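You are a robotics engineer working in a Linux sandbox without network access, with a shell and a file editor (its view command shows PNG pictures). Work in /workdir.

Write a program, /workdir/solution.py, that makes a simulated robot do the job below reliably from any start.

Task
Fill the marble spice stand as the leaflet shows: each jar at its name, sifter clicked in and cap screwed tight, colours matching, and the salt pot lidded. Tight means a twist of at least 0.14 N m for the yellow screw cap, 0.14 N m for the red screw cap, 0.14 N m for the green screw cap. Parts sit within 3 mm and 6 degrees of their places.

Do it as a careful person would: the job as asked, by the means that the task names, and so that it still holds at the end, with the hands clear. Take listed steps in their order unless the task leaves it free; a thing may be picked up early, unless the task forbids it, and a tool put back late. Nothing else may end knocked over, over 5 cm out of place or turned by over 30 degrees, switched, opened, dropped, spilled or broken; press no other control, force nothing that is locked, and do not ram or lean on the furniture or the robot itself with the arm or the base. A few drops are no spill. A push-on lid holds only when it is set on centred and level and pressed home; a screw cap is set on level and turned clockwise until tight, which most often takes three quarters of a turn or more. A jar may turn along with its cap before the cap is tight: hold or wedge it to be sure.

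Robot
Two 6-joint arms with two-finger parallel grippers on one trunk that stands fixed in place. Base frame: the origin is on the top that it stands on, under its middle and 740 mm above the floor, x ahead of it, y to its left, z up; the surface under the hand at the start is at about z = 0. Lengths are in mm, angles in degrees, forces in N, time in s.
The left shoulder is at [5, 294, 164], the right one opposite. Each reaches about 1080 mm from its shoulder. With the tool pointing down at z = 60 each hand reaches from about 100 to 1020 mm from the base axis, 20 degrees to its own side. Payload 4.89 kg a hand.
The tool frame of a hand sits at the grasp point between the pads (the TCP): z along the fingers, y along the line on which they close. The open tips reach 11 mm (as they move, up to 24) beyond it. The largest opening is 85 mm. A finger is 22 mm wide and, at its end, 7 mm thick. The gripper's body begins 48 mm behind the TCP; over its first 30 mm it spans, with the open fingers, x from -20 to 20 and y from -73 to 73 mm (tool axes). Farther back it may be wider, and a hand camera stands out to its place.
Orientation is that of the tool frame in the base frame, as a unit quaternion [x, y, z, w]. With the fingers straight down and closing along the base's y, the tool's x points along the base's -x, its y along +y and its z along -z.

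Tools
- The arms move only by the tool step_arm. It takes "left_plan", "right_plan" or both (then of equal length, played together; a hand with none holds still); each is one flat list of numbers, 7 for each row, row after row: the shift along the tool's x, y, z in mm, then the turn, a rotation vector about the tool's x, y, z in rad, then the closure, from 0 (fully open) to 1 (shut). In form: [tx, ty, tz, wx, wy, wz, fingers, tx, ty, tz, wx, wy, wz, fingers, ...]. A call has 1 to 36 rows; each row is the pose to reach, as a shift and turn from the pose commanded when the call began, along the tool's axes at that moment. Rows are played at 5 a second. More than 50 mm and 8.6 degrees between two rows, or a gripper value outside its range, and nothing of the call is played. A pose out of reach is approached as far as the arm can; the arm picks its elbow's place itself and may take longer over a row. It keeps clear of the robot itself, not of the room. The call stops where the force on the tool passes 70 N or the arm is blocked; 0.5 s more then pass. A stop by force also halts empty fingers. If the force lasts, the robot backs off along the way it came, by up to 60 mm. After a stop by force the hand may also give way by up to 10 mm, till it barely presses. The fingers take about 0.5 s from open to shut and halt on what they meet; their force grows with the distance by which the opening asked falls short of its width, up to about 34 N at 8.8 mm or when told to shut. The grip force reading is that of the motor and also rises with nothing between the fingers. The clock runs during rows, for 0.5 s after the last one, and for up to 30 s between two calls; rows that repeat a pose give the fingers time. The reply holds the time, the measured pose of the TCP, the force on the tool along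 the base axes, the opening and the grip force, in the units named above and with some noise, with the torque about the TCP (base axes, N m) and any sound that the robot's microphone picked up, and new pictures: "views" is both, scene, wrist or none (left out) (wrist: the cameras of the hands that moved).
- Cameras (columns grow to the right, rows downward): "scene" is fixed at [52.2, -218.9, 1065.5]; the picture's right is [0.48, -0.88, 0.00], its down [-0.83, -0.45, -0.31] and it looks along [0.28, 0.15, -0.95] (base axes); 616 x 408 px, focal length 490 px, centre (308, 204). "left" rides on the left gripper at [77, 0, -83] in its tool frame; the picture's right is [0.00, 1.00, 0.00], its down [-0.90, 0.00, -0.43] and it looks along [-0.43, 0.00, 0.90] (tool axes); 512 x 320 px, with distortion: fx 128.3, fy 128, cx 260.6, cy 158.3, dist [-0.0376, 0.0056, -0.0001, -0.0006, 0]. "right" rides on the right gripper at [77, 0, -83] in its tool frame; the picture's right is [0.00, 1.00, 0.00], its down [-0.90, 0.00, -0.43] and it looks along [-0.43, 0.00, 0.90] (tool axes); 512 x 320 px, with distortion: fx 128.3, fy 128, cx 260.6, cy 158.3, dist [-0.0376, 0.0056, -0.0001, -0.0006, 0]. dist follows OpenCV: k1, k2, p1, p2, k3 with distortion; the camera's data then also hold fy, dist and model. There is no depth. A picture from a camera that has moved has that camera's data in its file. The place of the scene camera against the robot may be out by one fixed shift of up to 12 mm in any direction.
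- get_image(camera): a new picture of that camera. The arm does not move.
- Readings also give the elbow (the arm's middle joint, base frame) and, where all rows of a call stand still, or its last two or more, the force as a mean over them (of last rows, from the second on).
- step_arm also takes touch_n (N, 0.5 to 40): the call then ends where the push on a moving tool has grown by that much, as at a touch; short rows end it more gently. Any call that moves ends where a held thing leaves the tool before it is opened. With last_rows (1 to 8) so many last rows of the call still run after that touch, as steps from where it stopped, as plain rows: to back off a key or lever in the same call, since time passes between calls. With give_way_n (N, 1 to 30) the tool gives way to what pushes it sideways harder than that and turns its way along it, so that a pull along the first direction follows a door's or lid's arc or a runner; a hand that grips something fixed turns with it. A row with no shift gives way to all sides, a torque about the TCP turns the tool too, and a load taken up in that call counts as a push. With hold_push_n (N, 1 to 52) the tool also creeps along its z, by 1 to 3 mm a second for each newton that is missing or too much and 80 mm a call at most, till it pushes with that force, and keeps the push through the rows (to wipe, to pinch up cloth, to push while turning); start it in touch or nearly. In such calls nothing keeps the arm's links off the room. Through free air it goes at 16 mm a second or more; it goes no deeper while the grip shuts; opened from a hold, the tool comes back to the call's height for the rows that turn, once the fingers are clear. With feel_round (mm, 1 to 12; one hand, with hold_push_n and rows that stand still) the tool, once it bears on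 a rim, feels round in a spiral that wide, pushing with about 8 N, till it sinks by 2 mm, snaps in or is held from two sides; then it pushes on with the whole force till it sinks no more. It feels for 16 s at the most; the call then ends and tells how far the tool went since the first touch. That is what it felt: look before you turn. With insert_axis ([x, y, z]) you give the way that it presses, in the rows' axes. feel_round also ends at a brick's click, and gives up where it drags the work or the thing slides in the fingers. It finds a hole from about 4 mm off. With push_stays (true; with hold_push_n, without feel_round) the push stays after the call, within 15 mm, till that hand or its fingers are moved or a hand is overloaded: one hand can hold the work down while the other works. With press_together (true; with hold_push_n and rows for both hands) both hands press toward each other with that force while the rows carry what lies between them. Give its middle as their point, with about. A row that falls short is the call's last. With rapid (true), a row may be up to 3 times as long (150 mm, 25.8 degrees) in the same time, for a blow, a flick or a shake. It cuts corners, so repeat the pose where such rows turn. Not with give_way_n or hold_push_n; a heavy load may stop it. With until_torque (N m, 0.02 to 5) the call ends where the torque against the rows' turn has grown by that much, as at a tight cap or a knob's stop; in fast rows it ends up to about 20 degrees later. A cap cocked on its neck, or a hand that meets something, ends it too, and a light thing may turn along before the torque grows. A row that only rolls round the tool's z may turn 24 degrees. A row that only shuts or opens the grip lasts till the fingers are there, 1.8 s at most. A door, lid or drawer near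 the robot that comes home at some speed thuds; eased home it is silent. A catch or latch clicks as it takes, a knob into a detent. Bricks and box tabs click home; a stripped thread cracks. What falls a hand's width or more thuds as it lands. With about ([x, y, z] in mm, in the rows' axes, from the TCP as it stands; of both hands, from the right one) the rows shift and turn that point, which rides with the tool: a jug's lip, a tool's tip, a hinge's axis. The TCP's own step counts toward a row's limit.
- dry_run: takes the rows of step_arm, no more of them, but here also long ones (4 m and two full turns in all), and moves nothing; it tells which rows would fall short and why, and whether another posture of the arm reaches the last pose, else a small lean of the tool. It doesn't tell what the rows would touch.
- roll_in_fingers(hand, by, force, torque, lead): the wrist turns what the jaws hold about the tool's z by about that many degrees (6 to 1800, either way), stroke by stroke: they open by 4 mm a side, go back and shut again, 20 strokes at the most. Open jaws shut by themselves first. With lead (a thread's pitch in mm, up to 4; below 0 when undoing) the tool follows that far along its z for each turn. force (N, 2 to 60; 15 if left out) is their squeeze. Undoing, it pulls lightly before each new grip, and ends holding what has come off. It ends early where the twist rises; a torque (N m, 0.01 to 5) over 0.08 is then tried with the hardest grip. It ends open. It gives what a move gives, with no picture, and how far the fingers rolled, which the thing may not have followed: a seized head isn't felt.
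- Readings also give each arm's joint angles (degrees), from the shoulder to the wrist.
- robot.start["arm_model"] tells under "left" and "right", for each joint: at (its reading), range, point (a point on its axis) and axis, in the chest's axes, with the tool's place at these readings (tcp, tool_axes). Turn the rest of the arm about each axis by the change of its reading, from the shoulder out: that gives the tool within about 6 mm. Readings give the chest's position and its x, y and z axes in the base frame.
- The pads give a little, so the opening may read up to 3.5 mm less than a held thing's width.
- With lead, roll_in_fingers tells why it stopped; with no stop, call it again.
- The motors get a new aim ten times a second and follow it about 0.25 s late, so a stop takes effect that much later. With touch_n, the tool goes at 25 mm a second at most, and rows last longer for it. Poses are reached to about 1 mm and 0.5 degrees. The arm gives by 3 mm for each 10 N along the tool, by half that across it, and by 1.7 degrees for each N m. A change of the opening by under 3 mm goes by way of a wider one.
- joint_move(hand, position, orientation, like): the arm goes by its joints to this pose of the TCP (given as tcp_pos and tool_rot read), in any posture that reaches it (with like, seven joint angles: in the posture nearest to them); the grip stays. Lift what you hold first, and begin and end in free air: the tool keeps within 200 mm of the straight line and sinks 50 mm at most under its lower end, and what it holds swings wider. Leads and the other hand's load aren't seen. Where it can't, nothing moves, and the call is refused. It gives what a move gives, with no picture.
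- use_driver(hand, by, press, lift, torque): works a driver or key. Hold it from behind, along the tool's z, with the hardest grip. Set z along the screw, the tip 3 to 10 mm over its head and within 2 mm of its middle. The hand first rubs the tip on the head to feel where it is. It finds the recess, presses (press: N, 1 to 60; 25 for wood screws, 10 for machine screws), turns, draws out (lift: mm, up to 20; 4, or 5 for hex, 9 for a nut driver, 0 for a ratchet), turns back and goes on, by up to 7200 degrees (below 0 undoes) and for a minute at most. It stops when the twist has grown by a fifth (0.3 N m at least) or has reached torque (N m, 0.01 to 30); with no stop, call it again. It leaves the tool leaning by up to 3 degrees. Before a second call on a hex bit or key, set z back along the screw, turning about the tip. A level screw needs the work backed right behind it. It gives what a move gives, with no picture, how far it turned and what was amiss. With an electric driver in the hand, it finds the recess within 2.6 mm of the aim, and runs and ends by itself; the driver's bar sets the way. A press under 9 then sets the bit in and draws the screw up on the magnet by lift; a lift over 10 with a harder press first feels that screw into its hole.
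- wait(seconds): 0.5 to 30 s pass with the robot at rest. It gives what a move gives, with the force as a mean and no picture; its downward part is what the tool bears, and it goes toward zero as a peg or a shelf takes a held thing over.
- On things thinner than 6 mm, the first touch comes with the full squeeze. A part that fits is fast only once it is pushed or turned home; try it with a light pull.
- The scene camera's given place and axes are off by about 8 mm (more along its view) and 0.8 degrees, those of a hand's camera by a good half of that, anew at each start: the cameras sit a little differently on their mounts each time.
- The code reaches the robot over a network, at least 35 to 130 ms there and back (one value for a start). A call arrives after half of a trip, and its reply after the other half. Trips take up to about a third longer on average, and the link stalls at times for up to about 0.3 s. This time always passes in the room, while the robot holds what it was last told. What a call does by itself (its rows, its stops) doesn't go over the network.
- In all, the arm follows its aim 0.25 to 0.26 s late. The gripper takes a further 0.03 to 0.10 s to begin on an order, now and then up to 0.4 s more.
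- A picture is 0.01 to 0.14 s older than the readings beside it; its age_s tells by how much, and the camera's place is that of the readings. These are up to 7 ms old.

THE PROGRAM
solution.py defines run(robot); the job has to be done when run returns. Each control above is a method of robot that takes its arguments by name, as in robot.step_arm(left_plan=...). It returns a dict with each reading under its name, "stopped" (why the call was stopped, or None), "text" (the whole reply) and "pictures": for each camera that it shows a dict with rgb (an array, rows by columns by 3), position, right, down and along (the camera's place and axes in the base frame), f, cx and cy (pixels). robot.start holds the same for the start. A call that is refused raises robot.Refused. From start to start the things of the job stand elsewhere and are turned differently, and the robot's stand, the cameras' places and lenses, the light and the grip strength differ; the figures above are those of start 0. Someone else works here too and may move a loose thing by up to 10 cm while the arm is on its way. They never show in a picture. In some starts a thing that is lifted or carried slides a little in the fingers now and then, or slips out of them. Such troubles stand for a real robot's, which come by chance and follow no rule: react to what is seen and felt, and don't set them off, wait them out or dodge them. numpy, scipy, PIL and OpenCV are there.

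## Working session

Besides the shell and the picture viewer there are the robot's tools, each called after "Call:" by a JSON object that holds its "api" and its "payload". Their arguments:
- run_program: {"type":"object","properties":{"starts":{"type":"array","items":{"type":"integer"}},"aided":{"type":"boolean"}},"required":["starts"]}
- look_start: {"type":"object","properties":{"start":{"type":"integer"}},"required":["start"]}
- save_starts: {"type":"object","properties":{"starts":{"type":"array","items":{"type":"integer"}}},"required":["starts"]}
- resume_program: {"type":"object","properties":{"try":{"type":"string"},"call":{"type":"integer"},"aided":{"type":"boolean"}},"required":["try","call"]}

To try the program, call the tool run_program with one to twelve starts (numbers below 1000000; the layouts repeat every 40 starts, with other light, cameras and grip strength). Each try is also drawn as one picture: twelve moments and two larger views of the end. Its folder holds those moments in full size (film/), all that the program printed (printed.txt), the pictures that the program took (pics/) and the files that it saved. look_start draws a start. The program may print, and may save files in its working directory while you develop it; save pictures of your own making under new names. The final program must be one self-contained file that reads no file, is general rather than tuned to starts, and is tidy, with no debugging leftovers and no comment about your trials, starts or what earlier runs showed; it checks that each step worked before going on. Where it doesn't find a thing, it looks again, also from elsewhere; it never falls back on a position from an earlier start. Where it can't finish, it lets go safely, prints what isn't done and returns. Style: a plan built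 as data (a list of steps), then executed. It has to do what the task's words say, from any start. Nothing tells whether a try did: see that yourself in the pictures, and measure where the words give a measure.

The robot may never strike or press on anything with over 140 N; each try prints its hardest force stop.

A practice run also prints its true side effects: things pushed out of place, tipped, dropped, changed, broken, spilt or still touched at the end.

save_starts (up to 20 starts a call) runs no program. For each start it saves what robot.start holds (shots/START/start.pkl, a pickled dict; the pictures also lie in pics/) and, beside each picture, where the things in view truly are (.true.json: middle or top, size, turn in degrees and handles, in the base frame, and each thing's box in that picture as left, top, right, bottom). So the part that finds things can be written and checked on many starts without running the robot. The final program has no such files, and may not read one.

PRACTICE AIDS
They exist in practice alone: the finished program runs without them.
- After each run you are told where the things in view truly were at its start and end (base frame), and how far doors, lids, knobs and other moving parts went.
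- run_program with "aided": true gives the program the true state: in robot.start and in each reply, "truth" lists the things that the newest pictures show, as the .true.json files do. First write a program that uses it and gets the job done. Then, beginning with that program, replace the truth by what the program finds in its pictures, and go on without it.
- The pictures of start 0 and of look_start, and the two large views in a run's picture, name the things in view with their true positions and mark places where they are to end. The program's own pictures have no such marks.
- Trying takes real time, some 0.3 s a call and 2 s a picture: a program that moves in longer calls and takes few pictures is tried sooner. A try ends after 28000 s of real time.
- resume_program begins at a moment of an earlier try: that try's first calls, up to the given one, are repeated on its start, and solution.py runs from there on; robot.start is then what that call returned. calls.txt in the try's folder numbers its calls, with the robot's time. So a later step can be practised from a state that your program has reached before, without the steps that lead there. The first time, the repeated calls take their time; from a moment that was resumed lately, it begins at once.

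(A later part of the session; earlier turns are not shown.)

Call:
{"api": "run_program", "payload": {"starts": [32,33,34,36,39,62,77,47,70,69,48,59], "aided": true}}

```text
start 32: the program ran to its end; ended at 854 s after 439 calls; force stops 0; side effects: none; picture: runs/032_start32/film.png
truly, at the start (base frame, mm): marble spice stand middle [277.0, -44.0, 20.0], turned 165.0 degrees; square turmeric jar middle [241.0, 116.0, 52.0], turned -62.0 degrees; square paprika jar middle [318.0, 371.0, 44.0], turned -156.0 degrees; square parsley jar middle [187.0, 230.0, 44.0], turned -17.0 degrees; salt pot middle [363.0, 195.0, 36.0], turned 157.0 degrees; salt pot lid middle [466.0, -357.0, 22.0], turned -133.0 degrees; yellow sifter middle [69.0, -288.0, 5.0], turned 25.0 degrees; yellow screw cap middle [346.0, -473.0, 18.0], turned 65.0 degrees; red sifter middle [276.0, -398.0, 13.0], turned -136.0 degrees; red screw cap middle [372.0, -299.0, 18.0], turned 86.0 degrees; green sifter middle [310.0, -274.0, 13.0], turned 59.0 degrees; green screw cap middle [367.0, -369.0, 18.0], turned 86.0 degrees; spice stand leaflet middle [630.0, -55.0, 133.0], turned -91.0 degrees; grey cap board middle [367.0, -369.0, 4.0], turned -94.0 degrees; beige jar board middle [340.0, 202.0, 4.0], turned -90.0 degrees; whiting steak middle [592.0, 359.0, 17.0], turned -84.0 degrees
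truly, at the end (base frame, mm): marble spice stand middle [277.0, -44.0, 20.0], turned 165.0 degrees; square turmeric jar middle [385.0, -74.0, 58.0], turned -15.0 degrees; square paprika jar middle [313.0, -54.0, 58.0], turned 164.0 degrees; square parsley jar middle [241.0, -34.0, 58.0], turned -16.0 degrees; salt pot middle [170.0, -14.0, 42.0], turned 152.0 degrees; salt pot lid middle [169.0, -14.0, 75.0], turned -118.0 degrees; yellow screw cap middle [385.0, -74.0, 100.0], turned -54.0 degrees; red screw cap middle [313.0, -54.0, 100.0], turned -50.0 degrees; green screw cap middle [241.0, -34.0, 100.0], turned -84.0 degrees; grey cap board middle [367.0, -369.0, 4.0], turned -94.0 degrees; whiting steak middle [592.0, 424.0, 17.0], turned 95.0 degrees; whiting steak middle [592.0, 359.0, 17.0], turned -84.0 degrees; whiting steak middle [591.0, 483.0, 17.0], turned -102.0 degrees; whiting dish middle [620.0, 422.0, 6.0], turned -90.0 degrees; whiting steak middle [647.0, 421.0, 17.0], turned -98.0 degrees; whiting steak middle [648.0, 362.0, 17.0], turned 98.0 degrees
green sifter: the green sifter is not where it was
The spice stand is filled.

start 33: the program ran to its end; ended at 991 s after 500 calls; force stops 0; side effects: none; picture: runs/032_start33/film.png
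truly, at the start (base frame, mm): marble spice stand middle [266.0, -52.0, 20.0], turned -166.0 degrees; square turmeric jar middle [135.0, 112.0, 44.0], turned -6.0 degrees; square paprika jar middle [364.0, 277.0, 52.0], turned 161.0 degrees; square parsley jar middle [132.0, 275.0, 44.0], turned -153.0 degrees; salt pot middle [393.0, 138.0, 36.0], turned 95.0 degrees; salt pot lid middle [462.0, -353.0, 22.0], turned 121.0 degrees; yellow sifter middle [280.0, -394.0, 13.0], turned -92.0 degrees; yellow screw cap middle [398.0, -482.0, 16.0], turned -127.0 degrees; red sifter middle [239.0, -461.0, 13.0], turned -52.0 degrees; red screw cap middle [316.0, -291.0, 18.0], turned -155.0 degrees; green sifter middle [171.0, -298.0, 5.0], turned -81.0 degrees; green screw cap middle [351.0, -369.0, 18.0], turned 94.0 degrees; spice stand leaflet middle [627.0, -84.0, 133.0], turned -88.0 degrees; grey cap board middle [351.0, -369.0, 4.0], turned -86.0 degrees
truly, at the end (base frame, mm): marble spice stand middle [266.0, -52.0, 20.0], turned -166.0 degrees; square turmeric jar middle [375.0, -25.0, 58.0], turned -76.0 degrees; square paprika jar middle [302.0, -42.0, 58.0], turned -165.0 degrees; square parsley jar middle [230.0, -61.0, 58.0], turned 105.0 degrees; salt pot middle [158.0, -80.0, 42.0], turned -9.0 degrees; salt pot lid middle [158.0, -79.0, 75.0], turned 171.0 degrees; yellow screw cap middle [375.0, -25.0, 100.0], turned -115.0 degrees; red screw cap middle [302.0, -42.0, 100.0], turned 53.0 degrees; green screw cap middle [230.0, -61.0, 100.0], turned -30.0 degrees; grey cap board middle [351.0, -369.0, 4.0], turned -86.0 degrees; whiting steak middle [592.0, 423.0, 17.0], turned 95.0 degrees; whiting steak middle [592.0, 359.0, 17.0], turned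 -84.0 degrees; whiting steak middle [591.0, 483.0, 17.0], turned -102.0 degrees; whiting dish middle [620.0, 422.0, 6.0], turned -90.0 degrees; whiting steak middle [647.0, 421.0, 17.0], turned -98.0 degrees; whiting steak middle [648.0, 361.0, 17.0], turned 98.0 degrees
The spice stand is filled.

start 34: the program ran to its end; ended at 874 s after 459 calls; force stops 0; side effects: none; picture: runs/032_start34/film.png
truly, at the start (base frame, mm): marble spice stand middle [228.0, 97.0, 20.0], turned 141.0 degrees; square turmeric jar middle [243.0, 332.0, 52.0], turned -112.0 degrees; square paprika jar middle [401.0, 517.0, 44.0], turned -171.0 degrees; square parsley jar middle [270.0, 429.0, 52.0], turned 155.0 degrees; salt pot middle [369.0, 334.0, 36.0], turned -91.0 degrees; salt pot lid middle [391.0, -202.0, 22.0], turned -147.0 degrees; yellow sifter middle [172.0, -197.0, 13.0], turned -155.0 degrees; yellow screw cap middle [218.0, -301.0, 18.0], turned -44.0 degrees; red sifter middle [145.0, -305.0, 9.0], turned 152.0 degrees; red screw cap middle [298.0, -155.0, 18.0], turned 82.0 degrees; green sifter middle [221.0, -145.0, 13.0], turned 82.0 degrees; green screw cap middle [294.0, -294.0, 18.0], turned -9.0 degrees; whiting steak middle [598.0, 511.0, 17.0], turned 98.0 degrees; whiting steak middle [542.0, 509.0, 17.0], turned -84.0 degrees; spice stand leaflet middle [566.0, 102.0, 133.0], turned -85.0 degrees; whiting steak middle [597.0, 571.0, 17.0], turned -98.0 degrees
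truly, at the end (base frame, mm): marble spice stand middle [228.0, 97.0, 20.0], turned 141.0 degrees; square turmeric jar middle [316.0, 27.0, 58.0], turned -39.0 degrees; square paprika jar middle [257.0, 74.0, 58.0], turned 141.0 degrees; square parsley jar middle [198.0, 121.0, 58.0], turned 141.0 degrees; salt pot middle [140.0, 168.0, 42.0], turned -144.0 degrees; salt pot lid middle [139.0, 168.0, 75.0], turned -78.0 degrees; yellow screw cap middle [316.0, 27.0, 100.0], turned -168.0 degrees; red screw cap middle [257.0, 74.0, 100.0], turned -77.0 degrees; green screw cap middle [198.0, 121.0, 100.0], turned -131.0 degrees; whiting steak middle [542.0, 509.0, 17.0], turned -84.0 degrees; whiting steak middle [542.0, 573.0, 17.0], turned 95.0 degrees; beige jar board middle [290.0, 352.0, 4.0], turned -90.0 degrees; whiting steak middle [597.0, 571.0, 17.0], turned -98.0 degrees; whiting dish middle [570.0, 572.0, 6.0], turned -90.0 degrees; grey cap board middle [289.0, -225.0, 4.0], turned -98.0 degrees; spice stand leaflet middle [566.0, 102.0, 133.0], turned -85.0 degrees
The spice stand is filled.

start 36: the program ran to its end; ended at 922 s after 470 calls; force stops 0; side effects: none; picture: runs/032_start36/film.png
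truly, at the start (base frame, mm): marble spice stand middle [343.0, -67.0, 20.0], turned 3.0 degrees; square turmeric jar middle [157.0, 87.0, 44.0], turned -107.0 degrees; square paprika jar middle [485.0, 265.0, 44.0], turned 103.0 degrees; square parsley jar middle [311.0, 246.0, 52.0], turned 160.0 degrees; salt pot middle [398.0, 130.0, 36.0], turned 14.0 degrees; salt pot lid middle [451.0, -369.0, 22.0], turned -168.0 degrees; yellow sifter middle [263.0, -365.0, 13.0], turned -32.0 degrees; yellow screw cap middle [182.0, -496.0, 10.0], turned 126.0 degrees; red sifter middle [177.0, -314.0, 5.0], turned -20.0 degrees; red screw cap middle [347.0, -320.0, 18.0], turned 91.0 degrees; green sifter middle [242.0, -293.0, 13.0], turned 77.0 degrees; green screw cap middle [349.0, -390.0, 18.0], turned 91.0 degrees; spice stand leaflet middle [626.0, -65.0, 133.0], turned -88.0 degrees; grey cap board middle [349.0, -390.0, 4.0], turned -89.0 degrees; beige jar board middle [333.0, 208.0, 4.0], turned -79.0 degrees; whiting steak middle [592.0, 359.0, 17.0], turned -84.0 degrees
truly, at the end (base frame, mm): marble spice stand middle [343.0, -66.0, 20.0], turned 3.0 degrees; square turmeric jar middle [231.0, -73.0, 58.0], turned -86.0 degrees; square paprika jar middle [306.0, -69.0, 58.0], turned 91.0 degrees; square parsley jar middle [381.0, -64.0, 58.0], turned 93.0 degrees; salt pot middle [456.0, -60.0, 42.0], turned 33.0 degrees; salt pot lid middle [455.0, -60.0, 75.0], turned -121.0 degrees; yellow screw cap middle [231.0, -73.0, 100.0], turned 53.0 degrees; red screw cap middle [306.0, -69.0, 100.0], turned -68.0 degrees; green screw cap middle [381.0, -64.0, 100.0], turned -90.0 degrees; grey cap board middle [349.0, -390.0, 4.0], turned -89.0 degrees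; whiting steak middle [592.0, 424.0, 17.0], turned 95.0 degrees; whiting steak middle [592.0, 359.0, 17.0], turned -84.0 degrees; whiting steak middle [591.0, 483.0, 17.0], turned -102.0 degrees; whiting dish middle [620.0, 422.0, 6.0], turned -90.0 degrees; whiting steak middle [647.0, 421.0, 17.0], turned -98.0 degrees; whiting steak middle [648.0, 362.0, 17.0], turned 98.0 degrees
red sifter: the red sifter is not where it was
The spice stand is filled.

start 39: the program ran to its end; ended at 958 s after 483 calls; force stops 0; side effects: none; picture: runs/032_start39/film.png
truly, at the start (base frame, mm): marble spice stand middle [303.0, 33.0, 20.0], turned -93.0 degrees; square turmeric jar middle [258.0, 314.0, 52.0], turned -179.0 degrees; square paprika jar middle [525.0, 328.0, 44.0], turned 178.0 degrees; square parsley jar middle [189.0, 326.0, 30.0], turned 102.0 degrees; salt pot middle [389.0, 286.0, 36.0], turned 3.0 degrees; salt pot lid middle [398.0, -258.0, 22.0], turned -69.0 degrees; yellow sifter middle [181.0, -258.0, 13.0], turned -96.0 degrees; yellow screw cap middle [272.0, -395.0, 18.0], turned -113.0 degrees; red sifter middle [205.0, -399.0, 13.0], turned -16.0 degrees; red screw cap middle [295.0, -227.0, 18.0], turned 91.0 degrees; green sifter middle [31.0, -128.0, 5.0], turned 150.0 degrees; green screw cap middle [296.0, -297.0, 18.0], turned 91.0 degrees; spice stand leaflet middle [573.0, 27.0, 133.0], turned -89.0 degrees; grey cap board middle [296.0, -297.0, 4.0], turned -89.0 degrees; beige jar board middle [293.0, 305.0, 4.0], turned -88.0 degrees; whiting steak middle [542.0, 459.0, 17.0], turned -84.0 degrees
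truly, at the end (base frame, mm): marble spice stand middle [303.0, 33.0, 20.0], turned -93.0 degrees; square turmeric jar middle [309.0, 146.0, 58.0], turned 177.0 degrees; square paprika jar middle [305.0, 71.0, 58.0], turned 87.0 degrees; square parsley jar middle [301.0, -4.0, 58.0], turned 86.0 degrees; salt pot middle [297.0, -80.0, 42.0], turned -46.0 degrees; salt pot lid middle [297.0, -80.0, 75.0], turned -26.0 degrees; yellow screw cap middle [309.0, 146.0, 100.0], turned -165.0 degrees; red screw cap middle [305.0, 71.0, 100.0], turned -68.0 degrees; green screw cap middle [301.0, -4.0, 100.0], turned -78.0 degrees; whiting steak middle [542.0, 459.0, 17.0], turned -84.0 degrees; whiting steak middle [542.0, 523.0, 17.0], turned 95.0 degrees; whiting steak middle [598.0, 461.0, 17.0], turned 98.0 degrees; whiting steak middle [597.0, 521.0, 17.0], turned -98.0 degrees; whiting dish middle [570.0, 522.0, 6.0], turned -90.0 degrees; whiting steak middle [541.0, 583.0, 17.0], turned -102.0 degrees; beige jar board middle [293.0, 305.0, 4.0], turned -88.0 degrees
The spice stand is filled.

start 62: the program ran to its end; ended at 986 s after 498 calls; force stops 0; side effects: none; picture: runs/032_start62/film.png
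truly, at the start (base frame, mm): marble spice stand middle [221.0, 55.0, 20.0], turned -176.0 degrees; square turmeric jar middle [283.0, 232.0, 52.0], turned 83.0 degrees; square paprika jar middle [581.0, 341.0, 44.0], turned 152.0 degrees; square parsley jar middle [255.0, 341.0, 52.0], turned -161.0 degrees; salt pot middle [458.0, 256.0, 31.0], turned -126.0 degrees; salt pot lid middle [459.0, -207.0, 18.0], turned -3.0 degrees; yellow sifter middle [253.0, -309.0, 13.0], turned 7.0 degrees; yellow screw cap middle [339.0, -355.0, 18.0], turned 95.0 degrees; red sifter middle [261.0, -361.0, 13.0], turned 95.0 degrees; red screw cap middle [306.0, -213.0, 18.0], turned -10.0 degrees; green sifter middle [240.0, -109.0, 5.0], turned 13.0 degrees; green screw cap middle [333.0, -285.0, 18.0], turned 95.0 degrees; spice stand leaflet middle [620.0, -2.0, 133.0], turned -87.0 degrees; grey cap board middle [333.0, -285.0, 4.0], turned -85.0 degrees; beige jar board middle [328.0, 319.0, 4.0], turned -92.0 degrees; whiting steak middle [592.0, 459.0, 17.0], turned -84.0 degrees
truly, at the end (base frame, mm): marble spice stand middle [221.0, 55.0, 20.0], turned -176.0 degrees; square turmeric jar middle [334.0, 64.0, 58.0], turned 4.0 degrees; square paprika jar middle [258.0, 57.0, 58.0], turned -176.0 degrees; square parsley jar middle [184.0, 52.0, 58.0], turned -176.0 degrees; salt pot middle [110.0, 47.0, 42.0], turned 130.0 degrees; salt pot lid middle [111.0, 47.0, 75.0], turned 4.0 degrees; yellow screw cap middle [334.0, 64.0, 100.0], turned -73.0 degrees; red screw cap middle [258.0, 57.0, 100.0], turned -173.0 degrees; green screw cap middle [184.0, 52.0, 100.0], turned 136.0 degrees; whiting steak middle [592.0, 459.0, 17.0], turned -84.0 degrees;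 beige jar board middle [328.0, 319.0, 4.0], turned -92.0 degrees; whiting steak middle [592.0, 523.0, 17.0], turned 95.0 degrees; grey cap board middle [333.0, -285.0, 4.0], turned -85.0 degrees; whiting steak middle [648.0, 461.0, 17.0], turned 98.0 degrees; whiting steak middle [591.0, 583.0, 17.0], turned -102.0 degrees; whiting dish middle [620.0, 522.0, 6.0], turned -90.0 degrees
The spice stand is filled.

start 77: the program ran to its end; ended at 1002 s after 513 calls; force stops 0; side effects: none; picture: runs/032_start77/film.png
truly, at the start (base frame, mm): marble spice stand middle [337.0, 25.0, 20.0], turned -92.0 degrees; square turmeric jar middle [196.0, 133.0, 44.0], turned 90.0 degrees; square paprika jar middle [507.0, 332.0, 22.0], turned -14.0 degrees; square parsley jar middle [289.0, 305.0, 52.0], turned 174.0 degrees; salt pot middle [433.0, 136.0, 28.0], turned 55.0 degrees; salt pot lid middle [446.0, -246.0, 22.0], turned -120.0 degrees; yellow sifter middle [201.0, -276.0, 5.0], turned 1.0 degrees; yellow screw cap middle [360.0, -400.0, 15.0], turned -83.0 degrees; red sifter middle [69.0, -280.0, 5.0], turned -44.0 degrees; red screw cap middle [348.0, -180.0, 18.0], turned -10.0 degrees; green sifter middle [182.0, -104.0, 5.0], turned 125.0 degrees; green screw cap middle [358.0, -301.0, 18.0], turned -149.0 degrees; spice stand leaflet middle [614.0, -4.0, 133.0], turned -90.0 degrees; beige jar board middle [326.0, 325.0, 4.0], turned -92.0 degrees; whiting steak middle [592.0, 459.0, 17.0], turned -84.0 degrees; grey cap board middle [360.0, -276.0, 4.0], turned -83.0 degrees
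truly, at the end (base frame, mm): marble spice stand middle [337.0, 25.0, 20.0], turned -92.0 degrees; square turmeric jar middle [342.0, 137.0, 58.0], turned 176.0 degrees; square paprika jar middle [339.0, 62.0, 58.0], turned 176.0 degrees; square parsley jar middle [336.0, -13.0, 58.0], turned 86.0 degrees; salt pot middle [334.0, -88.0, 42.0], turned 37.0 degrees; salt pot lid middle [335.0, -87.0, 75.0], turned -98.0 degrees; yellow screw cap middle [342.0, 137.0, 100.0], turned 70.0 degrees; red screw cap middle [339.0, 62.0, 100.0], turned 158.0 degrees; green screw cap middle [336.0, -13.0, 100.0], turned 72.0 degrees; whiting steak middle [592.0, 459.0, 17.0], turned -84.0 degrees; beige jar board middle [326.0, 325.0, 4.0], turned -92.0 degrees; whiting steak middle [592.0, 523.0, 17.0], turned 95.0 degrees; grey cap board middle [361.0, -276.0, 4.0], turned -83.0 degrees; whiting steak middle [648.0, 461.0, 17.0], turned 98.0 degrees; whiting dish middle [620.0, 522.0, 6.0], turned -90.0 degrees; whiting steak middle [647.0, 521.0, 17.0], turned -98.0 degrees
paprika jar: the paprika jar is not where it was
The spice stand is filled.

start 47: the program ran to its end; ended at 795 s after 397 calls; force stops 0; side effects: none; picture: runs/032_start47/film.png
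truly, at the start (base frame, mm): marble spice stand middle [212.0, 156.0, 20.0], turned -26.0 degrees; square turmeric jar middle [294.0, 339.0, 52.0], turned -131.0 degrees; square paprika jar middle [530.0, 394.0, 44.0], turned 145.0 degrees; square parsley jar middle [335.0, 465.0, 52.0], turned -85.0 degrees; salt pot middle [454.0, 194.0, 28.0], turned -29.0 degrees; salt pot lid middle [429.0, -140.0, 22.0], turned 115.0 degrees; yellow sifter middle [192.0, -188.0, 5.0], turned -175.0 degrees; yellow screw cap middle [405.0, -274.0, 18.0], turned -135.0 degrees; red sifter middle [267.0, -274.0, 13.0], turned -146.0 degrees; red screw cap middle [343.0, -78.0, 18.0], turned -83.0 degrees; green sifter middle [268.0, -10.0, 5.0], turned 161.0 degrees; green screw cap middle [363.0, -196.0, 18.0], turned 79.0 degrees; beige jar board middle [368.0, 417.0, 4.0], turned -88.0 degrees; spice stand leaflet middle [614.0, 104.0, 133.0], turned -95.0 degrees; whiting steak middle [592.0, 559.0, 17.0], turned -84.0 degrees; grey cap board middle [353.0, -171.0, 4.0], turned -87.0 degrees
truly, at the end (base frame, mm): marble spice stand middle [212.0, 156.0, 20.0], turned -26.0 degrees; square turmeric jar middle [111.0, 206.0, 58.0], turned 154.0 degrees; square paprika jar middle [178.0, 173.0, 58.0], turned 152.0 degrees; square parsley jar middle [245.0, 140.0, 58.0], turned -116.0 degrees; salt pot middle [314.0, 108.0, 42.0], turned -53.0 degrees; salt pot lid middle [313.0, 109.0, 75.0], turned -172.0 degrees; yellow screw cap middle [111.0, 206.0, 100.0], turned 101.0 degrees; red screw cap middle [178.0, 173.0, 100.0], turned 119.0 degrees; green screw cap middle [245.0, 140.0, 100.0], turned -65.0 degrees; beige jar board middle [368.0, 417.0, 4.0], turned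 -88.0 degrees; whiting steak middle [592.0, 559.0, 17.0], turned -84.0 degrees; whiting steak middle [648.0, 561.0, 17.0], turned 98.0 degrees; whiting steak middle [592.0, 623.0, 17.0], turned 95.0 degrees; grey cap board middle [353.0, -171.0, 4.0], turned -87.0 degrees; whiting dish middle [620.0, 622.0, 6.0], turned -90.0 degrees; whiting steak middle [647.0, 621.0, 17.0], turned -98.0 degrees
The spice stand is filled.

start 70: the program ran to its end; ended at 911 s after 478 calls; force stops 0; side effects: none; picture: runs/032_start70/film.png
truly, at the start (base frame, mm): marble spice stand middle [377.0, 32.0, 20.0], turned 130.0 degrees; square turmeric jar middle [266.0, 228.0, 52.0], turned -169.0 degrees; square paprika jar middle [372.0, 417.0, 52.0], turned -144.0 degrees; square parsley jar middle [191.0, 423.0, 44.0], turned 113.0 degrees; salt pot middle [466.0, 335.0, 32.0], turned 46.0 degrees; salt pot lid middle [417.0, -291.0, 22.0], turned -57.0 degrees; yellow sifter middle [229.0, -297.0, 13.0], turned -75.0 degrees; yellow screw cap middle [326.0, -358.0, 18.0], turned -140.0 degrees; red screw cap middle [350.0, -190.0, 18.0], turned -28.0 degrees; green screw cap middle [349.0, -287.0, 18.0], turned 86.0 degrees; whiting steak middle [648.0, 461.0, 17.0], turned 98.0 degrees; whiting steak middle [592.0, 459.0, 17.0], turned -84.0 degrees; whiting steak middle [647.0, 521.0, 17.0], turned -98.0 degrees; spice stand leaflet middle [620.0, 22.0, 133.0], turned -90.0 degrees; whiting steak middle [592.0, 523.0, 17.0], turned 95.0 degrees; whiting dish middle [620.0, 522.0, 6.0], turned -90.0 degrees
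truly, at the end (base frame, mm): marble spice stand middle [377.0, 32.0, 20.0], turned 130.0 degrees; square turmeric jar middle [449.0, -54.0, 58.0], turned -141.0 degrees; square paprika jar middle [401.0, 3.0, 58.0], turned 129.0 degrees; square parsley jar middle [353.0, 60.0, 58.0], turned 39.0 degrees; salt pot middle [303.0, 118.0, 42.0], turned 23.0 degrees; salt pot lid middle [303.0, 119.0, 75.0], turned 2.0 degrees; yellow screw cap middle [449.0, -54.0, 100.0], turned 57.0 degrees; red screw cap middle [401.0, 3.0, 100.0], turned 171.0 degrees; green screw cap middle [353.0, 60.0, 100.0], turned -68.0 degrees; whiting steak middle [592.0, 459.0, 17.0], turned -84.0 degrees; beige jar board middle [333.0, 325.0, 4.0], turned -71.0 degrees; grey cap board middle [349.0, -287.0, 4.0], turned -94.0 degrees; whiting steak middle [592.0, 523.0, 17.0], turned 95.0 degrees; whiting steak middle [648.0, 461.0, 17.0], turned 98.0 degrees; whiting steak middle [591.0, 583.0, 17.0], turned -102.0 degrees; whiting dish middle [620.0, 522.0, 6.0], turned -90.0 degrees
The spice stand is filled.

start 69: the program ran to its end; ended at 964 s after 508 calls; force stops 0; side effects: none; picture: runs/032_start69/film.png
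truly, at the start (base frame, mm): marble spice stand middle [255.0, -28.0, 20.0], turned 179.0 degrees; square turmeric jar middle [224.0, 216.0, 52.0], turned -132.0 degrees; square paprika jar middle [347.0, 277.0, 52.0], turned -17.0 degrees; square parsley jar middle [222.0, 352.0, 52.0], turned 54.0 degrees; salt pot middle [354.0, 208.0, 36.0], turned 86.0 degrees; salt pot lid middle [435.0, -290.0, 22.0], turned -25.0 degrees; yellow sifter middle [48.0, -294.0, 5.0], turned -4.0 degrees; yellow screw cap middle [340.0, -361.0, 18.0], turned 151.0 degrees; red screw cap middle [330.0, -171.0, 18.0], turned -104.0 degrees; green screw cap middle [339.0, -267.0, 18.0], turned 89.0 degrees; spice stand leaflet middle [599.0, 3.0, 133.0], turned -94.0 degrees; beige jar board middle [328.0, 299.0, 4.0], turned -86.0 degrees; grey cap board middle [339.0, -267.0, 4.0], turned -91.0 degrees
truly, at the end (base frame, mm): marble spice stand middle [255.0, -28.0, 20.0], turned 179.0 degrees; square turmeric jar middle [367.0, -30.0, 58.0], turned 180.0 degrees; square paprika jar middle [292.0, -29.0, 58.0], turned 89.0 degrees; square parsley jar middle [217.0, -28.0, 58.0], turned -91.0 degrees; salt pot middle [142.0, -26.0, 42.0], turned 93.0 degrees; salt pot lid middle [143.0, -26.0, 75.0], turned 4.0 degrees; yellow screw cap middle [367.0, -30.0, 100.0], turned 0.0 degrees; red screw cap middle [292.0, -29.0, 100.0], turned 90.0 degrees; green screw cap middle [217.0, -28.0, 100.0], turned -46.0 degrees; whiting steak middle [592.0, 459.0, 17.0], turned -84.0 degrees; beige jar board middle [328.0, 299.0, 4.0], turned -86.0 degrees; whiting steak middle [592.0, 524.0, 17.0], turned 95.0 degrees; grey cap board middle [339.0, -267.0, 4.0], turned -91.0 degrees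; whiting steak middle [648.0, 462.0, 17.0], turned 98.0 degrees; whiting dish middle [620.0, 522.0, 6.0], turned -90.0 degrees; whiting steak middle [647.0, 521.0, 17.0], turned -98.0 degrees
parsley jar: the parsley jar has left the fingers
yellow sifter: the yellow sifter is not where it was
The spice stand is filled.

start 48: the program ran to its end; ended at 893 s after 463 calls; force stops 0; side effects: none; picture: runs/032_start48/film.png
truly, at the start (base frame, mm): marble spice stand middle [300.0, -7.0, 20.0], turned 6.0 degrees; square turmeric jar middle [227.0, 264.0, 52.0], turned -135.0 degrees; square paprika jar middle [486.0, 330.0, 44.0], turned 88.0 degrees; square parsley jar middle [279.0, 403.0, 52.0], turned 31.0 degrees; salt pot middle [350.0, 286.0, 36.0], turned 168.0 degrees; salt pot lid middle [362.0, -216.0, 22.0], turned -106.0 degrees; yellow sifter middle [155.0, -239.0, 10.0], turned -60.0 degrees; yellow screw cap middle [257.0, -426.0, 10.0], turned -28.0 degrees; red screw cap middle [282.0, -205.0, 18.0], turned 95.0 degrees; green sifter middle [201.0, -164.0, 10.0], turned -22.0 degrees; green screw cap middle [270.0, -269.0, 18.0], turned -72.0 degrees; spice stand leaflet middle [581.0, 42.0, 133.0], turned -90.0 degrees; whiting steak middle [598.0, 461.0, 17.0], turned 98.0 degrees; whiting steak middle [542.0, 459.0, 17.0], turned -84.0 degrees; beige jar board middle [320.0, 305.0, 4.0], turned -106.0 degrees; grey cap board middle [289.0, -275.0, 4.0], turned -85.0 degrees
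truly, at the end (base frame, mm): marble spice stand middle [300.0, -7.0, 20.0], turned 6.0 degrees; square turmeric jar middle [188.0, -19.0, 58.0], turned -175.0 degrees; square paprika jar middle [262.0, -11.0, 58.0], turned 96.0 degrees; square parsley jar middle [337.0, -3.0, 58.0], turned 4.0 degrees; salt pot middle [411.0, 4.0, 42.0], turned 173.0 degrees; salt pot lid middle [411.0, 4.0, 75.0], turned -82.0 degrees; yellow screw cap middle [188.0, -19.0, 100.0], turned -116.0 degrees; red screw cap middle [262.0, -11.0, 100.0], turned -63.0 degrees; green screw cap middle [337.0, -3.0, 100.0], turned 115.0 degrees; whiting steak middle [542.0, 459.0, 17.0], turned -84.0 degrees; whiting steak middle [542.0, 523.0, 17.0], turned 95.0 degrees; whiting steak middle [598.0, 461.0, 17.0], turned 98.0 degrees; beige jar board middle [320.0, 305.0, 4.0], turned -106.0 degrees; whiting steak middle [597.0, 521.0, 17.0], turned -98.0 degrees; whiting dish middle [570.0, 522.0, 6.0], turned -90.0 degrees; whiting steak middle [541.0, 583.0, 17.0], turned -102.0 degrees
The spice stand is filled.

start 59: the program ran to its end; ended at 861 s after 457 calls; force stops 0; side effects: none; picture: runs/032_start59/film.png
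truly, at the start (base frame, mm): marble spice stand middle [317.0, 62.0, 20.0], turned -87.0 degrees; square turmeric jar middle [162.0, 171.0, 44.0], turned 41.0 degrees; square paprika jar middle [348.0, 407.0, 52.0], turned -97.0 degrees; square parsley jar middle [63.0, 221.0, 44.0], turned 132.0 degrees; salt pot middle [334.0, 324.0, 36.0], turned -169.0 degrees; salt pot lid middle [389.0, -198.0, 22.0], turned 54.0 degrees; yellow sifter middle [20.0, -181.0, 5.0], turned -149.0 degrees; yellow screw cap middle [303.0, -252.0, 18.0], turned 126.0 degrees; red sifter middle [59.0, -284.0, 5.0], turned -39.0 degrees; red screw cap middle [290.0, -153.0, 18.0], turned 90.0 degrees; green sifter middle [162.0, -34.0, 5.0], turned 52.0 degrees; green screw cap middle [229.0, -217.0, 18.0], turned -22.0 degrees; spice stand leaflet middle [556.0, 87.0, 133.0], turned -90.0 degrees; grey cap board middle [290.0, -223.0, 4.0], turned -90.0 degrees; beige jar board middle [292.0, 363.0, 4.0], turned -91.0 degrees
truly, at the end (base frame, mm): marble spice stand middle [317.0, 62.0, 20.0], turned -87.0 degrees; square turmeric jar middle [312.0, 174.0, 58.0], turned 1.0 degrees; square paprika jar middle [316.0, 99.0, 58.0], turned -178.0 degrees; square parsley jar middle [319.0, 25.0, 58.0], turned 92.0 degrees; salt pot middle [322.0, -50.0, 42.0], turned 160.0 degrees; salt pot lid middle [323.0, -50.0, 75.0], turned 70.0 degrees; yellow screw cap middle [312.0, 174.0, 100.0], turned -27.0 degrees; red screw cap middle [316.0, 99.0, 100.0], turned -80.0 degrees; green screw cap middle [319.0, 25.0, 100.0], turned 176.0 degrees; whiting steak middle [542.0, 509.0, 17.0], turned -84.0 degrees; beige jar board middle [292.0, 363.0, 4.0], turned -91.0 degrees; whiting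 steak middle [598.0, 511.0, 17.0], turned 98.0 degrees; whiting steak middle [542.0, 573.0, 17.0], turned 95.0 degrees; whiting dish middle [570.0, 572.0, 6.0], turned -90.0 degrees; whiting steak middle [541.0, 633.0, 17.0], turned -102.0 degrees; grey cap board middle [290.0, -223.0, 4.0], turned -90.0 degrees
The spice stand is filled.
```

```bash
cd /workdir; cp -r src src_032; ls runs/032_start32; for d in runs/032_*; do echo "$d leant $(grep -c LEANT $d/log.txt) snaps $(grep -c snap $d/log.txt) feel $(grep -c feel_round $d/log.txt) takes $(grep -c 'take [lr]' $d/log.txt) press $(grep -E ' press v' $d/log.txt | awk '{printf "%.1f ",$NF}') roll $(grep -o "fingers rolled': [^,}]*" $d/log.txt | cut -d: -f2 | tr -d '\n' | cut -c1-80) $(tail -1 $d/log.txt)"; done; grep -h -o "heard: [a-z ]*" runs/032_*/log.txt | sort | uniq -c
```

```text
calls.txt
data.pkl
film
film.png
log.txt
pics
printed.txt
solution.py
runs/032_start32 leant 0 snaps 3 feel 0 takes 14 press 0.0 0.2 0.3 -0.8 -0.7 -0.8 -0.2  roll  541.0 530.0 540.0  854.4 #439 END cpu 110 views 108
runs/032_start33 leant 0 snaps 3 feel 0 takes 16 press 0.2 0.1 0.2 -0.6 -1.0 -0.7 -0.3  roll  540.0 540.0 525.0  991.4 #500 END cpu 117 views 115
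runs/032_start34 leant 0 snaps 3 feel 0 takes 15 press 0.2 0.2 0.1 -0.9 -0.9 -0.9 -0.3  roll  540.0 534.0 531.0  874.3 #459 END cpu 126 views 111
runs/032_start36 leant 0 snaps 3 feel 0 takes 16 press 0.0 0.3 0.1 -0.9 -0.6 -0.9 -0.1  roll  540.0 540.0 530.0  922.1 #470 END cpu 119 views 118
runs/032_start39 leant 0 snaps 3 feel 0 takes 16 press 0.1 0.1 0.0 -0.6 -0.9 -0.8 -0.3  roll  541.0 531.0 531.0  957.6 #483 END cpu 123 views 116
runs/032_start47 leant 0 snaps 4 feel 2 takes 11 press 0.2 0.3 0.1 -0.7 -1.0 -0.6 -0.3  roll  530.0 540.0 531.0  795.0 #397 END cpu 110 views 91
runs/032_start48 leant 0 snaps 3 feel 0 takes 15 press 0.1 0.2 0.1 -0.6 -0.6 -0.7 -0.4  roll  555.0 531.0 540.0  892.8 #463 END cpu 115 views 111
runs/032_start59 leant 0 snaps 3 feel 0 takes 14 press 0.0 0.1 0.3 -0.8 -0.6 -0.9 -0.3  roll  540.0 530.0 531.0  860.7 #457 END cpu 119 views 106
runs/032_start62 leant 0 snaps 3 feel 0 takes 16 press 0.2 0.2 0.3 -0.5 -0.8 -0.6 -0.2  roll  541.0 720.0 554.0  985.4 #498 END cpu 130 views 116
runs/032_start69 leant 0 snaps 3 feel 0 takes 17 press 0.0 0.0 0.2 -0.7 -0.9 -0.9 -0.4  roll  540.0 550.0 540.0  964.1 #508 END cpu 128 views 122
runs/032_start70 leant 0 snaps 3 feel 0 takes 15 press 0.3 0.1 0.0 -0.9 -0.7 -0.9 -0.3  roll  530.0 554.0 534.0  911.4 #478 END cpu 117 views 111
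runs/032_start77 leant 0 snaps 3 feel 0 takes 17 press -0.2 -0.1 0.0 -0.7 -0.7 -0.7 -0.4  roll  530.0 540.0 530.0 1001.5 #513 END cpu 124 views 123
      1 heard: pop 
     37 heard: snap 
```

```bash
cd /workdir; grep -n -B14 -A14 "feel_round" runs/032_start47/log.txt | cut -c1-330; echo; grep -n -B8 -A4 "720" runs/032_start62/log.txt | cut -c1-300 | tail -16
```

```text
8-        yellow cap: [ 404.9 -274.4   18. ] flat True err [-0.1 -0.4  0. ] tilt 0.0/0
9-        red cap: [343.  -77.8  18. ] flat True err [ 0.   0.2 -0. ] tilt 0.0/0
10-        green cap: [ 362.5 -196.3   18. ] flat True err [-0.5 -0.3  0. ] tilt 0.0/0
11-        salt pot: [453.8 194.1  27.5] flat True err [-0.2  0.1 -0.5] tilt 0.0/0
12-        salt pot lid: [ 428.6 -140.4   22. ] flat True err [-0.4 -0.4 -0. ] tilt 0.0/0
13-  89.9 #46  attempt =========== turmeric jar
14- 126.6 #52    inspect v22 True [294.1 339.6  52. ] flat True err [0.1 0.6 0. ] tilt 0.0/0 dyaw -0.9
15- 126.6 #52    take left grip 44 open 68 lean 0 tooltilt 0 yaw -42
16- 133.0 #56      track_part v23 turmeric jar agreed 0.93 moved [ 0.3 -0.2 -0. ] err [ 0.4  0.4 -0. ] tilt 0.0/0 dyaw 0.1
17- 140.2 #60    take v23 done w 43.7
18- 142.5 #62    check_hold v24 err [ 0.4 -0.5  0.1] tilt 0.2/0 dyaw 0.1 gripz 63.2
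19- 145.9 #64    track_stand v25 True stand err [-0.6  0.6] 0.3
20- 145.9 #64    check_hold v25 err [-0.1 -0.5 -0.2] tilt 0.5/0 dyaw 0.1 gripz 63.2
21- 154.7 #68    > l touch_n=7 | touch [107.9 205.3  97.7] F [ 2.6 -3.  -1.1] w 43.7 
22: 158.2 #69    > l hold_push_n=10 feel_round=3 | stopped in row 2 (left hand): it sank and bears again, or is held from two sides; the commanded pose is now the measured one [109.9 205.1  77.4] F [0.6 0.  1. ] w 43.7 {'the left tool went since the first touch': [1.6, -0.4, -19.8]}
23- 159.7 #70    release v25 [109.9 205.1  77.3]
24- 162.5 #73    track_stand v26 True stand err [-0.3  0.4] 0.3
25- 162.5 #73    track_part v26 turmeric jar agreed 0.98 moved [-0.1  0.6  0. ] err [ 0.2 -0.2 -0. ] tilt 0.0/0 dyaw -0.7
26- 162.5 #73  attempt =========== parsley jar
27- 172.2 #79    inspect v29 True [334.6 465.   52. ] flat True err [-0.4  0.   0. ] tilt 0.0/0 dyaw -1.0
28- 172.2 #79    take left grip 44 open 68 lean 0 tooltilt 0 yaw 4
29- 179.2 #83      track_part v30 parsley jar agreed 0.95 moved [-0.1 -0.1  0. ] err [-0.5 -0.   0. ] tilt 0.0/0 dyaw -0.4
30- 186.2 #87    take v30 done w 43.7
31- 188.5 #89    check_hold v31 err [-0.6  0.4 -0.4] tilt 0.0/0 dyaw -0.4 gripz 62.2
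32- 192.1 #91    track_stand v32 True stand err [-0.3 -0.1] 0.1
33- 192.1 #91    check_hold v32 err [ 0.4 -0.  -0.5] tilt 0.6/0 dyaw -0.5 gripz 62.2
34- 203.1 #96    > l touch_n=7 | touch [244.7 140.3  76.1] F [-0.5  0.6  0.8] w 43.7 
35- 204.6 #97    release v32 [244.7 140.2  76.1]
36- 207.5 #100   track_stand v33 True stand err [-0.2  0.2] 0.1
--
121- 614.5 #313   check_hold v76 err [-0.2 -0.9  0.6] tilt 0.3/0 gripz 26.6
122- 622.7 #319   > r touch_n=7 | touch [178.1 172.4 121.4] F [ 0.4 -0.1  0.2] w 43.8 
123- 670.1 #320   > r by=900 force=25 torque=0.25 lead=3.0 | the twist at the wrist rose to the torque asked for [178.1 173.3 116.6] F [-0.6  0.   0. ] w 65.5 {'fingers rolled': 531.0, 'strokes': 6}
124- 679.6 #327   > r touch_n=6 | touch [178.9 173.3 133.5] F [-0.2 -0.2  1. ] w 0.0 
125- 680.9 #328   press v76 -0.5635320306433016
126- 680.9 #328 attempt =========== salt pot
127- 695.2 #335   inspect v79 True [453.8 194.2  27.5] flat True err [-0.2  0.2 -0.5] tilt 0.0/0
128- 695.2 #335   take left grip 44 open 68 lean 0 tooltilt 0 yaw -31
129- 701.9 #339     track_part v80 salt pot agreed 0.99 moved [0.5 0.4 0. ] err [ 0.2  0.6 -0.5] tilt 0.0/0
130- 709.1 #344   take v80 done w 43.9
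131- 711.0 #346   check_hold v81 err [-0.2 -0.4 -0.6] tilt 0.0/0 gripz 52.4
132- 713.1 #348   track_stand v82 True stand err [-0.2  0.1] 0.1
133- 713.1 #348   check_hold v82 err [ 0.7 -0.7 -0.5] tilt 0.6/1 gripz 52.4
134- 721.6 #352   > l touch_n=7 | touch [314.6 108.5  86.1] F [-0.5 -1.  -1.5] w 43.9 
135: 724.9 #353   > l hold_push_n=10 feel_round=3 | stopped in row 2 (left hand): it sank and bears again, or is held from two sides; the commanded pose is now the measured one [314.  108.   66.5] F [ 0.4 -0.9  2.4] w 43.9 {'the left tool went since the first touch': [-0.7, -0.5, -18.4]}
136- 726.4 #354   release v82 [314.  108.   66.4]
137- 729.2 #357   track_stand v83 True stand err [-0.2  0.1] 0.1
138- 729.2 #357   track_part v83 salt pot agreed 0.52 moved [ 1.   0.7 -0. ] err [-0.  -0.3 -0.5] tilt 0.0/0
139- 729.2 #357 attempt =========== salt pot lid
140- 738.7 #364   inspect v86 True [ 428.9 -139.8   22. ] flat True err [-0.1  0.2 -0. ] tilt 0.0/0
141- 738.7 #364   take right grip 18 open 42 lean 0 tooltilt 0 yaw 36
142- 746.4 #368     track_part v87 salt pot lid agreed 0.96 moved [-0.  -0.2 -0. ] err [-0.2  0.1 -0. ] tilt 0.0/0
143- 754.2 #374   take v87 done w 17.4
144- 756.1 #376   check_hold v88 err [-0.1 -0.5 -0.4] tilt 0.3/0 gripz 39.0
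145- 761.9 #379   track_stand v89 True stand err [-0.4  0.1] 0.1
146- 761.9 #379   check_hold v89 err [-0.4  0.6  0.4] tilt 0.3/0 gripz 39.0
147- 761.9 #379   track_part v89 salt pot agreed 0.56 moved [-0.4  0.2  0. ] err [-0.6 -0.1 -0.5] tilt 0.0/0
148- 771.5 #385   > r touch_n=7 | touch [313.3 108.1 100. ] F [ 0.7 -0.9  0. ] w 17.4 
149- 773.0 #386   release v89 [313.3 108.1 100. ]

125- 609.9 #326   inspect v82 True [ 333.1 -285.3   18. ] flat True err [ 0.1 -0.3 -0. ] tilt 0.0/0
126- 609.9 #326   take right grip 44 open 68 lean 0 tooltilt 0 yaw 49
127- 618.4 #330     track_part v83 green cap agreed 0.98 moved [-0.3  0.1  0. ] err [-0.2 -0.2  0. ] tilt 0.0/0
128- 628.5 #338   take v83 done w 44.0
129- 630.3 #340   check_hold v84 err [-0.8 -0.4 -0.1] tilt 0.0/1 gripz 25.7
130- 634.1 #342   track_stand v85 True stand err [ 1.2 -0.7] 0.4
131- 634.1 #342   check_hold v85 err [ 0.3 -0.  -0.1] tilt 0.4/1 gripz 25.7
132- 640.2 #346   > r touch_n=7 | touch [183.4  53.7 121.2] F [-0.3  0.2  1.5] w 44.0 
133: 698.5 #347   > r by=900 force=25 torque=0.25 lead=3.0 | the twist at the wrist rose to the torque asked for [183.9  52.2 117.7] F [-0.5 -0.3 -0.1] w 65.6 {'fingers rolled': 720.0, 'strokes': 7}
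134- 705.0 #351   > r touch_n=6 | touch [183.4  51.3 133.3] F [-0.1  0.1  0.1] w 0.0 
135- 706.2 #352   press v85 -0.7635320306433471
136- 706.2 #352 attempt =========== red cap
137- 712.2 #358   inspect v88 True [ 306.6 -213.1   18. ] flat True err [ 0.6 -0.1  0. ] tilt 0.0/0
```

```bash
cd /workdir; grep -n -B6 -A8 "heard: pop" runs/032_*/log.txt | cut -c1-260; grep -n -B3 -A2 snap runs/032_start47/log.txt | cut -c1-200; grep -h -o "heard: [a-z ]*" runs/01[5-7]_*/log.txt runs/023_*/log.txt | sort | uniq -c;  grep -B6 -A25 "left the fingers" runs/032_start69/log.txt | cut -c1-200
```

```text
runs/032_start47/log.txt-54- 277.8 #144   take v44 done w 36.2
runs/032_start47/log.txt-55- 279.6 #146   check_hold v45 err [-0.   0.9 -0.1] tilt 0.3/0 gripz 28.8
runs/032_start47/log.txt-56- 288.6 #149   track_stand v46 True stand err [-0.5  0.1] 0.1
runs/032_start47/log.txt-57- 288.6 #149   check_hold v46 err [-0.2 -0.1 -0.2] tilt 0.1/0 gripz 28.8
runs/032_start47/log.txt-58- 288.6 #149   track_part v46 paprika jar agreed 0.98 moved [-0.1 -0.1  0. ] err [-0.1 -0.2 -0. ] tilt 0.0/0 dyaw 0.1
runs/032_start47/log.txt-59- 296.0 #154   > r touch_n=7 | touch heard: snap [178.9 173.3 124.5] F [-0.1  0.2 -0.5] w 36.2 
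runs/032_start47/log.txt:60: 297.4 #155   > r  | None heard: pop [179.1 172.1 124.8] F [ 0.3  0.2 -2.3] w 48.4 
runs/032_start47/log.txt-61- 297.4 #155   release v46 [179.1 172.1 124.8]
runs/032_start47/log.txt-62- 304.3 #159   > r touch_n=15 | touch heard: snap [178.  174.1 129.3] F [ 0.  -0.2  1. ] w 0.0 
runs/032_start47/log.txt-63- 305.6 #160   press v46 0.23646796935670977
runs/032_start47/log.txt-64- 305.6 #160 attempt =========== yellow sifter
runs/032_start47/log.txt-65- 312.1 #166   inspect v49 True [ 192.1 -188.6    5. ] flat True err [ 0.1 -0.6  0. ] tilt 0.0/0
runs/032_start47/log.txt-66- 312.1 #166   take right grip 36 open 60 lean 0 tooltilt 0 yaw 53
runs/032_start47/log.txt-67- 321.2 #170     track_part v50 yellow sifter agreed 0.92 moved [-0.   0.6  0. ] err [ 0.1 -0.   0. ] tilt 0.0/0
runs/032_start47/log.txt-68- 327.5 #175   take v50 done w 36.3
56- 288.6 #149   track_stand v46 True stand err [-0.5  0.1] 0.1
57- 288.6 #149   check_hold v46 err [-0.2 -0.1 -0.2] tilt 0.1/0 gripz 28.8
58- 288.6 #149   track_part v46 paprika jar agreed 0.98 moved [-0.1 -0.1  0. ] err [-0.1 -0.2 -0. ] tilt 0.0/0 dyaw 0.1
59: 296.0 #154   > r touch_n=7 | touch heard: snap [178.9 173.3 124.5] F [-0.1  0.2 -0.5] w 36.2 
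60- 297.4 #155   > r  | None heard: pop [179.1 172.1 124.8] F [ 0.3  0.2 -2.3] w 48.4 
61- 297.4 #155   release v46 [179.1 172.1 124.8]
62: 304.3 #159   > r touch_n=15 | touch heard: snap [178.  174.1 129.3] F [ 0.  -0.2  1. ] w 0.0 
63- 305.6 #160   press v46 0.23646796935670977
64- 305.6 #160 attempt =========== yellow sifter
--
72- 333.4 #179   track_part v52 turmeric jar agreed 0.97 moved [-0.2  0.1  0. ] err [-0.1 -0.1 -0. ] tilt 0.0/0 dyaw -0.9
73- 341.4 #185   > r touch_n=7 | touch [109.5 205.6 124.2] F [ 0.1  0.1 -0.1] w 36.3 
74- 342.8 #186   release v52 [108.4 205.3 124.4]
75: 349.6 #190   > r touch_n=15 | touch heard: snap [110.4 206.1 129.4] F [1.2 0.8 3. ] w 0.0 
76- 350.9 #191   press v52 0.3364679693567041
77- 350.9 #191 attempt =========== green sifter
--
83- 377.8 #211   track_stand v58 True stand err [-0.5  0.3] 0.1
84- 377.8 #211   check_hold v58 err [-0.6  0.4  0.1] tilt 0.4/0 gripz 28.2
85- 377.8 #211   track_part v58 parsley jar agreed 1.00 moved [-0.1  0.1  0. ] err [-0.1  0.5 -0. ] tilt 0.0/0 dyaw -0.9
86: 383.9 #215   > r touch_n=7 | touch heard: snap [244.6 139.7 124.9] F [-0.7 -0.3  1. ] w 35.0 
87- 385.3 #216   release v58 [244.6 139.7 124.8]
88- 395.4 #223   > r touch_n=15 | touch [246.2 142.9 129.2] F [-0.2  0.   2.2] w 0.0 
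      6 heard: snap
     94 heard: snap 
      2 heard: thud 
 149.8 #68      release v24 [341.2 460.1  63.5]
 157.4 #75    inspect v27 True [339.3 460.5  44. ] flat True err [ 0.3  0.5 -0. ] tilt 0.0/0 dyaw -0.2
 157.4 #75    take left grip 44 open 68 lean 0 tooltilt 0 yaw -0
 164.3 #79      track_part v28 parsley jar agreed 0.96 moved [ 0.2  0.  -0. ] err [ 0.6  0.5 -0. ] tilt 0.0/0 dyaw 0.0
 173.1 #85    take v28 done w 44.0
 175.4 #86    > l  | stopped in row 8 (left hand): the held thing left the tool; the commanded pose is now the measured one [339.2 461.2 184.7] F [0.1 0.1 0.2] w 0.2 
 175.4 #86    TROUBLE in set_on : the parsley jar has left the fingers l [339.2 461.2 184.7] F [0.1 0.1 0.2] w 0.2 r [ 300.7 -299.8  260.1] F [ 0.7 -0.4  0. ] w 85.0
 180.0 #88  attempt =========== parsley jar
 186.3 #94    inspect v31 True [342.3 464.6  44. ] flat True err [-0.7 -0.4 -0. ] tilt 0.0/0 dyaw -0.9
 186.3 #94    take left grip 44 open 68 lean 0 tooltilt 0 yaw 90
 198.0 #98      track_part v32 parsley jar agreed 0.95 moved [-0.1  0.3  0. ] err [-0.8 -0.1  0. ] tilt 0.0/0 dyaw -0.2
 206.8 #104   take v32 done w 44.0
 208.9 #106   check_hold v33 err [ 0.   0.3 -0.2] tilt 0.0/0 dyaw -0.2 gripz 63.2
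 216.6 #109   track_stand v34 True stand err [-0.9  0.3] 0.4
 216.6 #109   check_hold v34 err [-0.2  0.2  0.3] tilt 0.0/0 dyaw 0.4 gripz 63.2
 226.4 #113   > l touch_n=7 | touch [216.1 -26.9  77.2] F [ 1.3 -3.4  1.4] w 44.0 
 228.2 #114   release v34 [216.2 -25.6  77.3]
 231.1 #117   track_stand v35 True stand err [-0.6 -0.1] 0.5
 231.1 #117   track_part v35 parsley jar agreed 0.92 moved [-0.8  0.8 -0. ] err [0.1 0.  0. ] tilt 0.0/0 dyaw 0.4
 231.1 #117 attempt =========== turmeric jar
 238.2 #123   inspect v38 True [223.3 215.9  52. ] flat True err [-0.7 -0.1 -0. ] tilt 0.0/0 dyaw -0.6
 238.2 #123   take left grip 44 open 68 lean 0 tooltilt 0 yaw -43
 247.4 #127     track_part v39 turmeric jar agreed 0.95 moved [ 0.2 -0.  -0. ] err [-0.6 -0.1 -0. ] tilt 0.0/0 dyaw -0.0
 254.2 #131   take v39 done w 44.1
 256.5 #133   check_hold v40 err [0.1 0.1 0.1] tilt 0.2/0 dyaw -0.0 gripz 63.4
 259.6 #135   track_stand v41 True stand err [-0.7 -0.3] 0.5
 259.6 #135   check_hold v41 err [ 0.2  0.2 -0.3] tilt 0.4/0 dyaw 0.5 gripz 63.4
 269.2 #139   > l touch_n=7 | touch [367.4 -30.3  77.4] F [-0.6  0.9  0.9] w 44.1 
 270.6 #140   release v41 [367.4 -30.3  77.4]
 273.4 #143   track_stand v42 True stand err [-0.9 -0.4] 0.4
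 273.4 #143   track_part v42 turmeric jar agreed 0.90 moved [ 0.1 -0.4 -0. ] err [-0.2  0.1  0. ] tilt 0.0/0 dyaw 0.4
 273.4 #143 attempt =========== paprika jar
```

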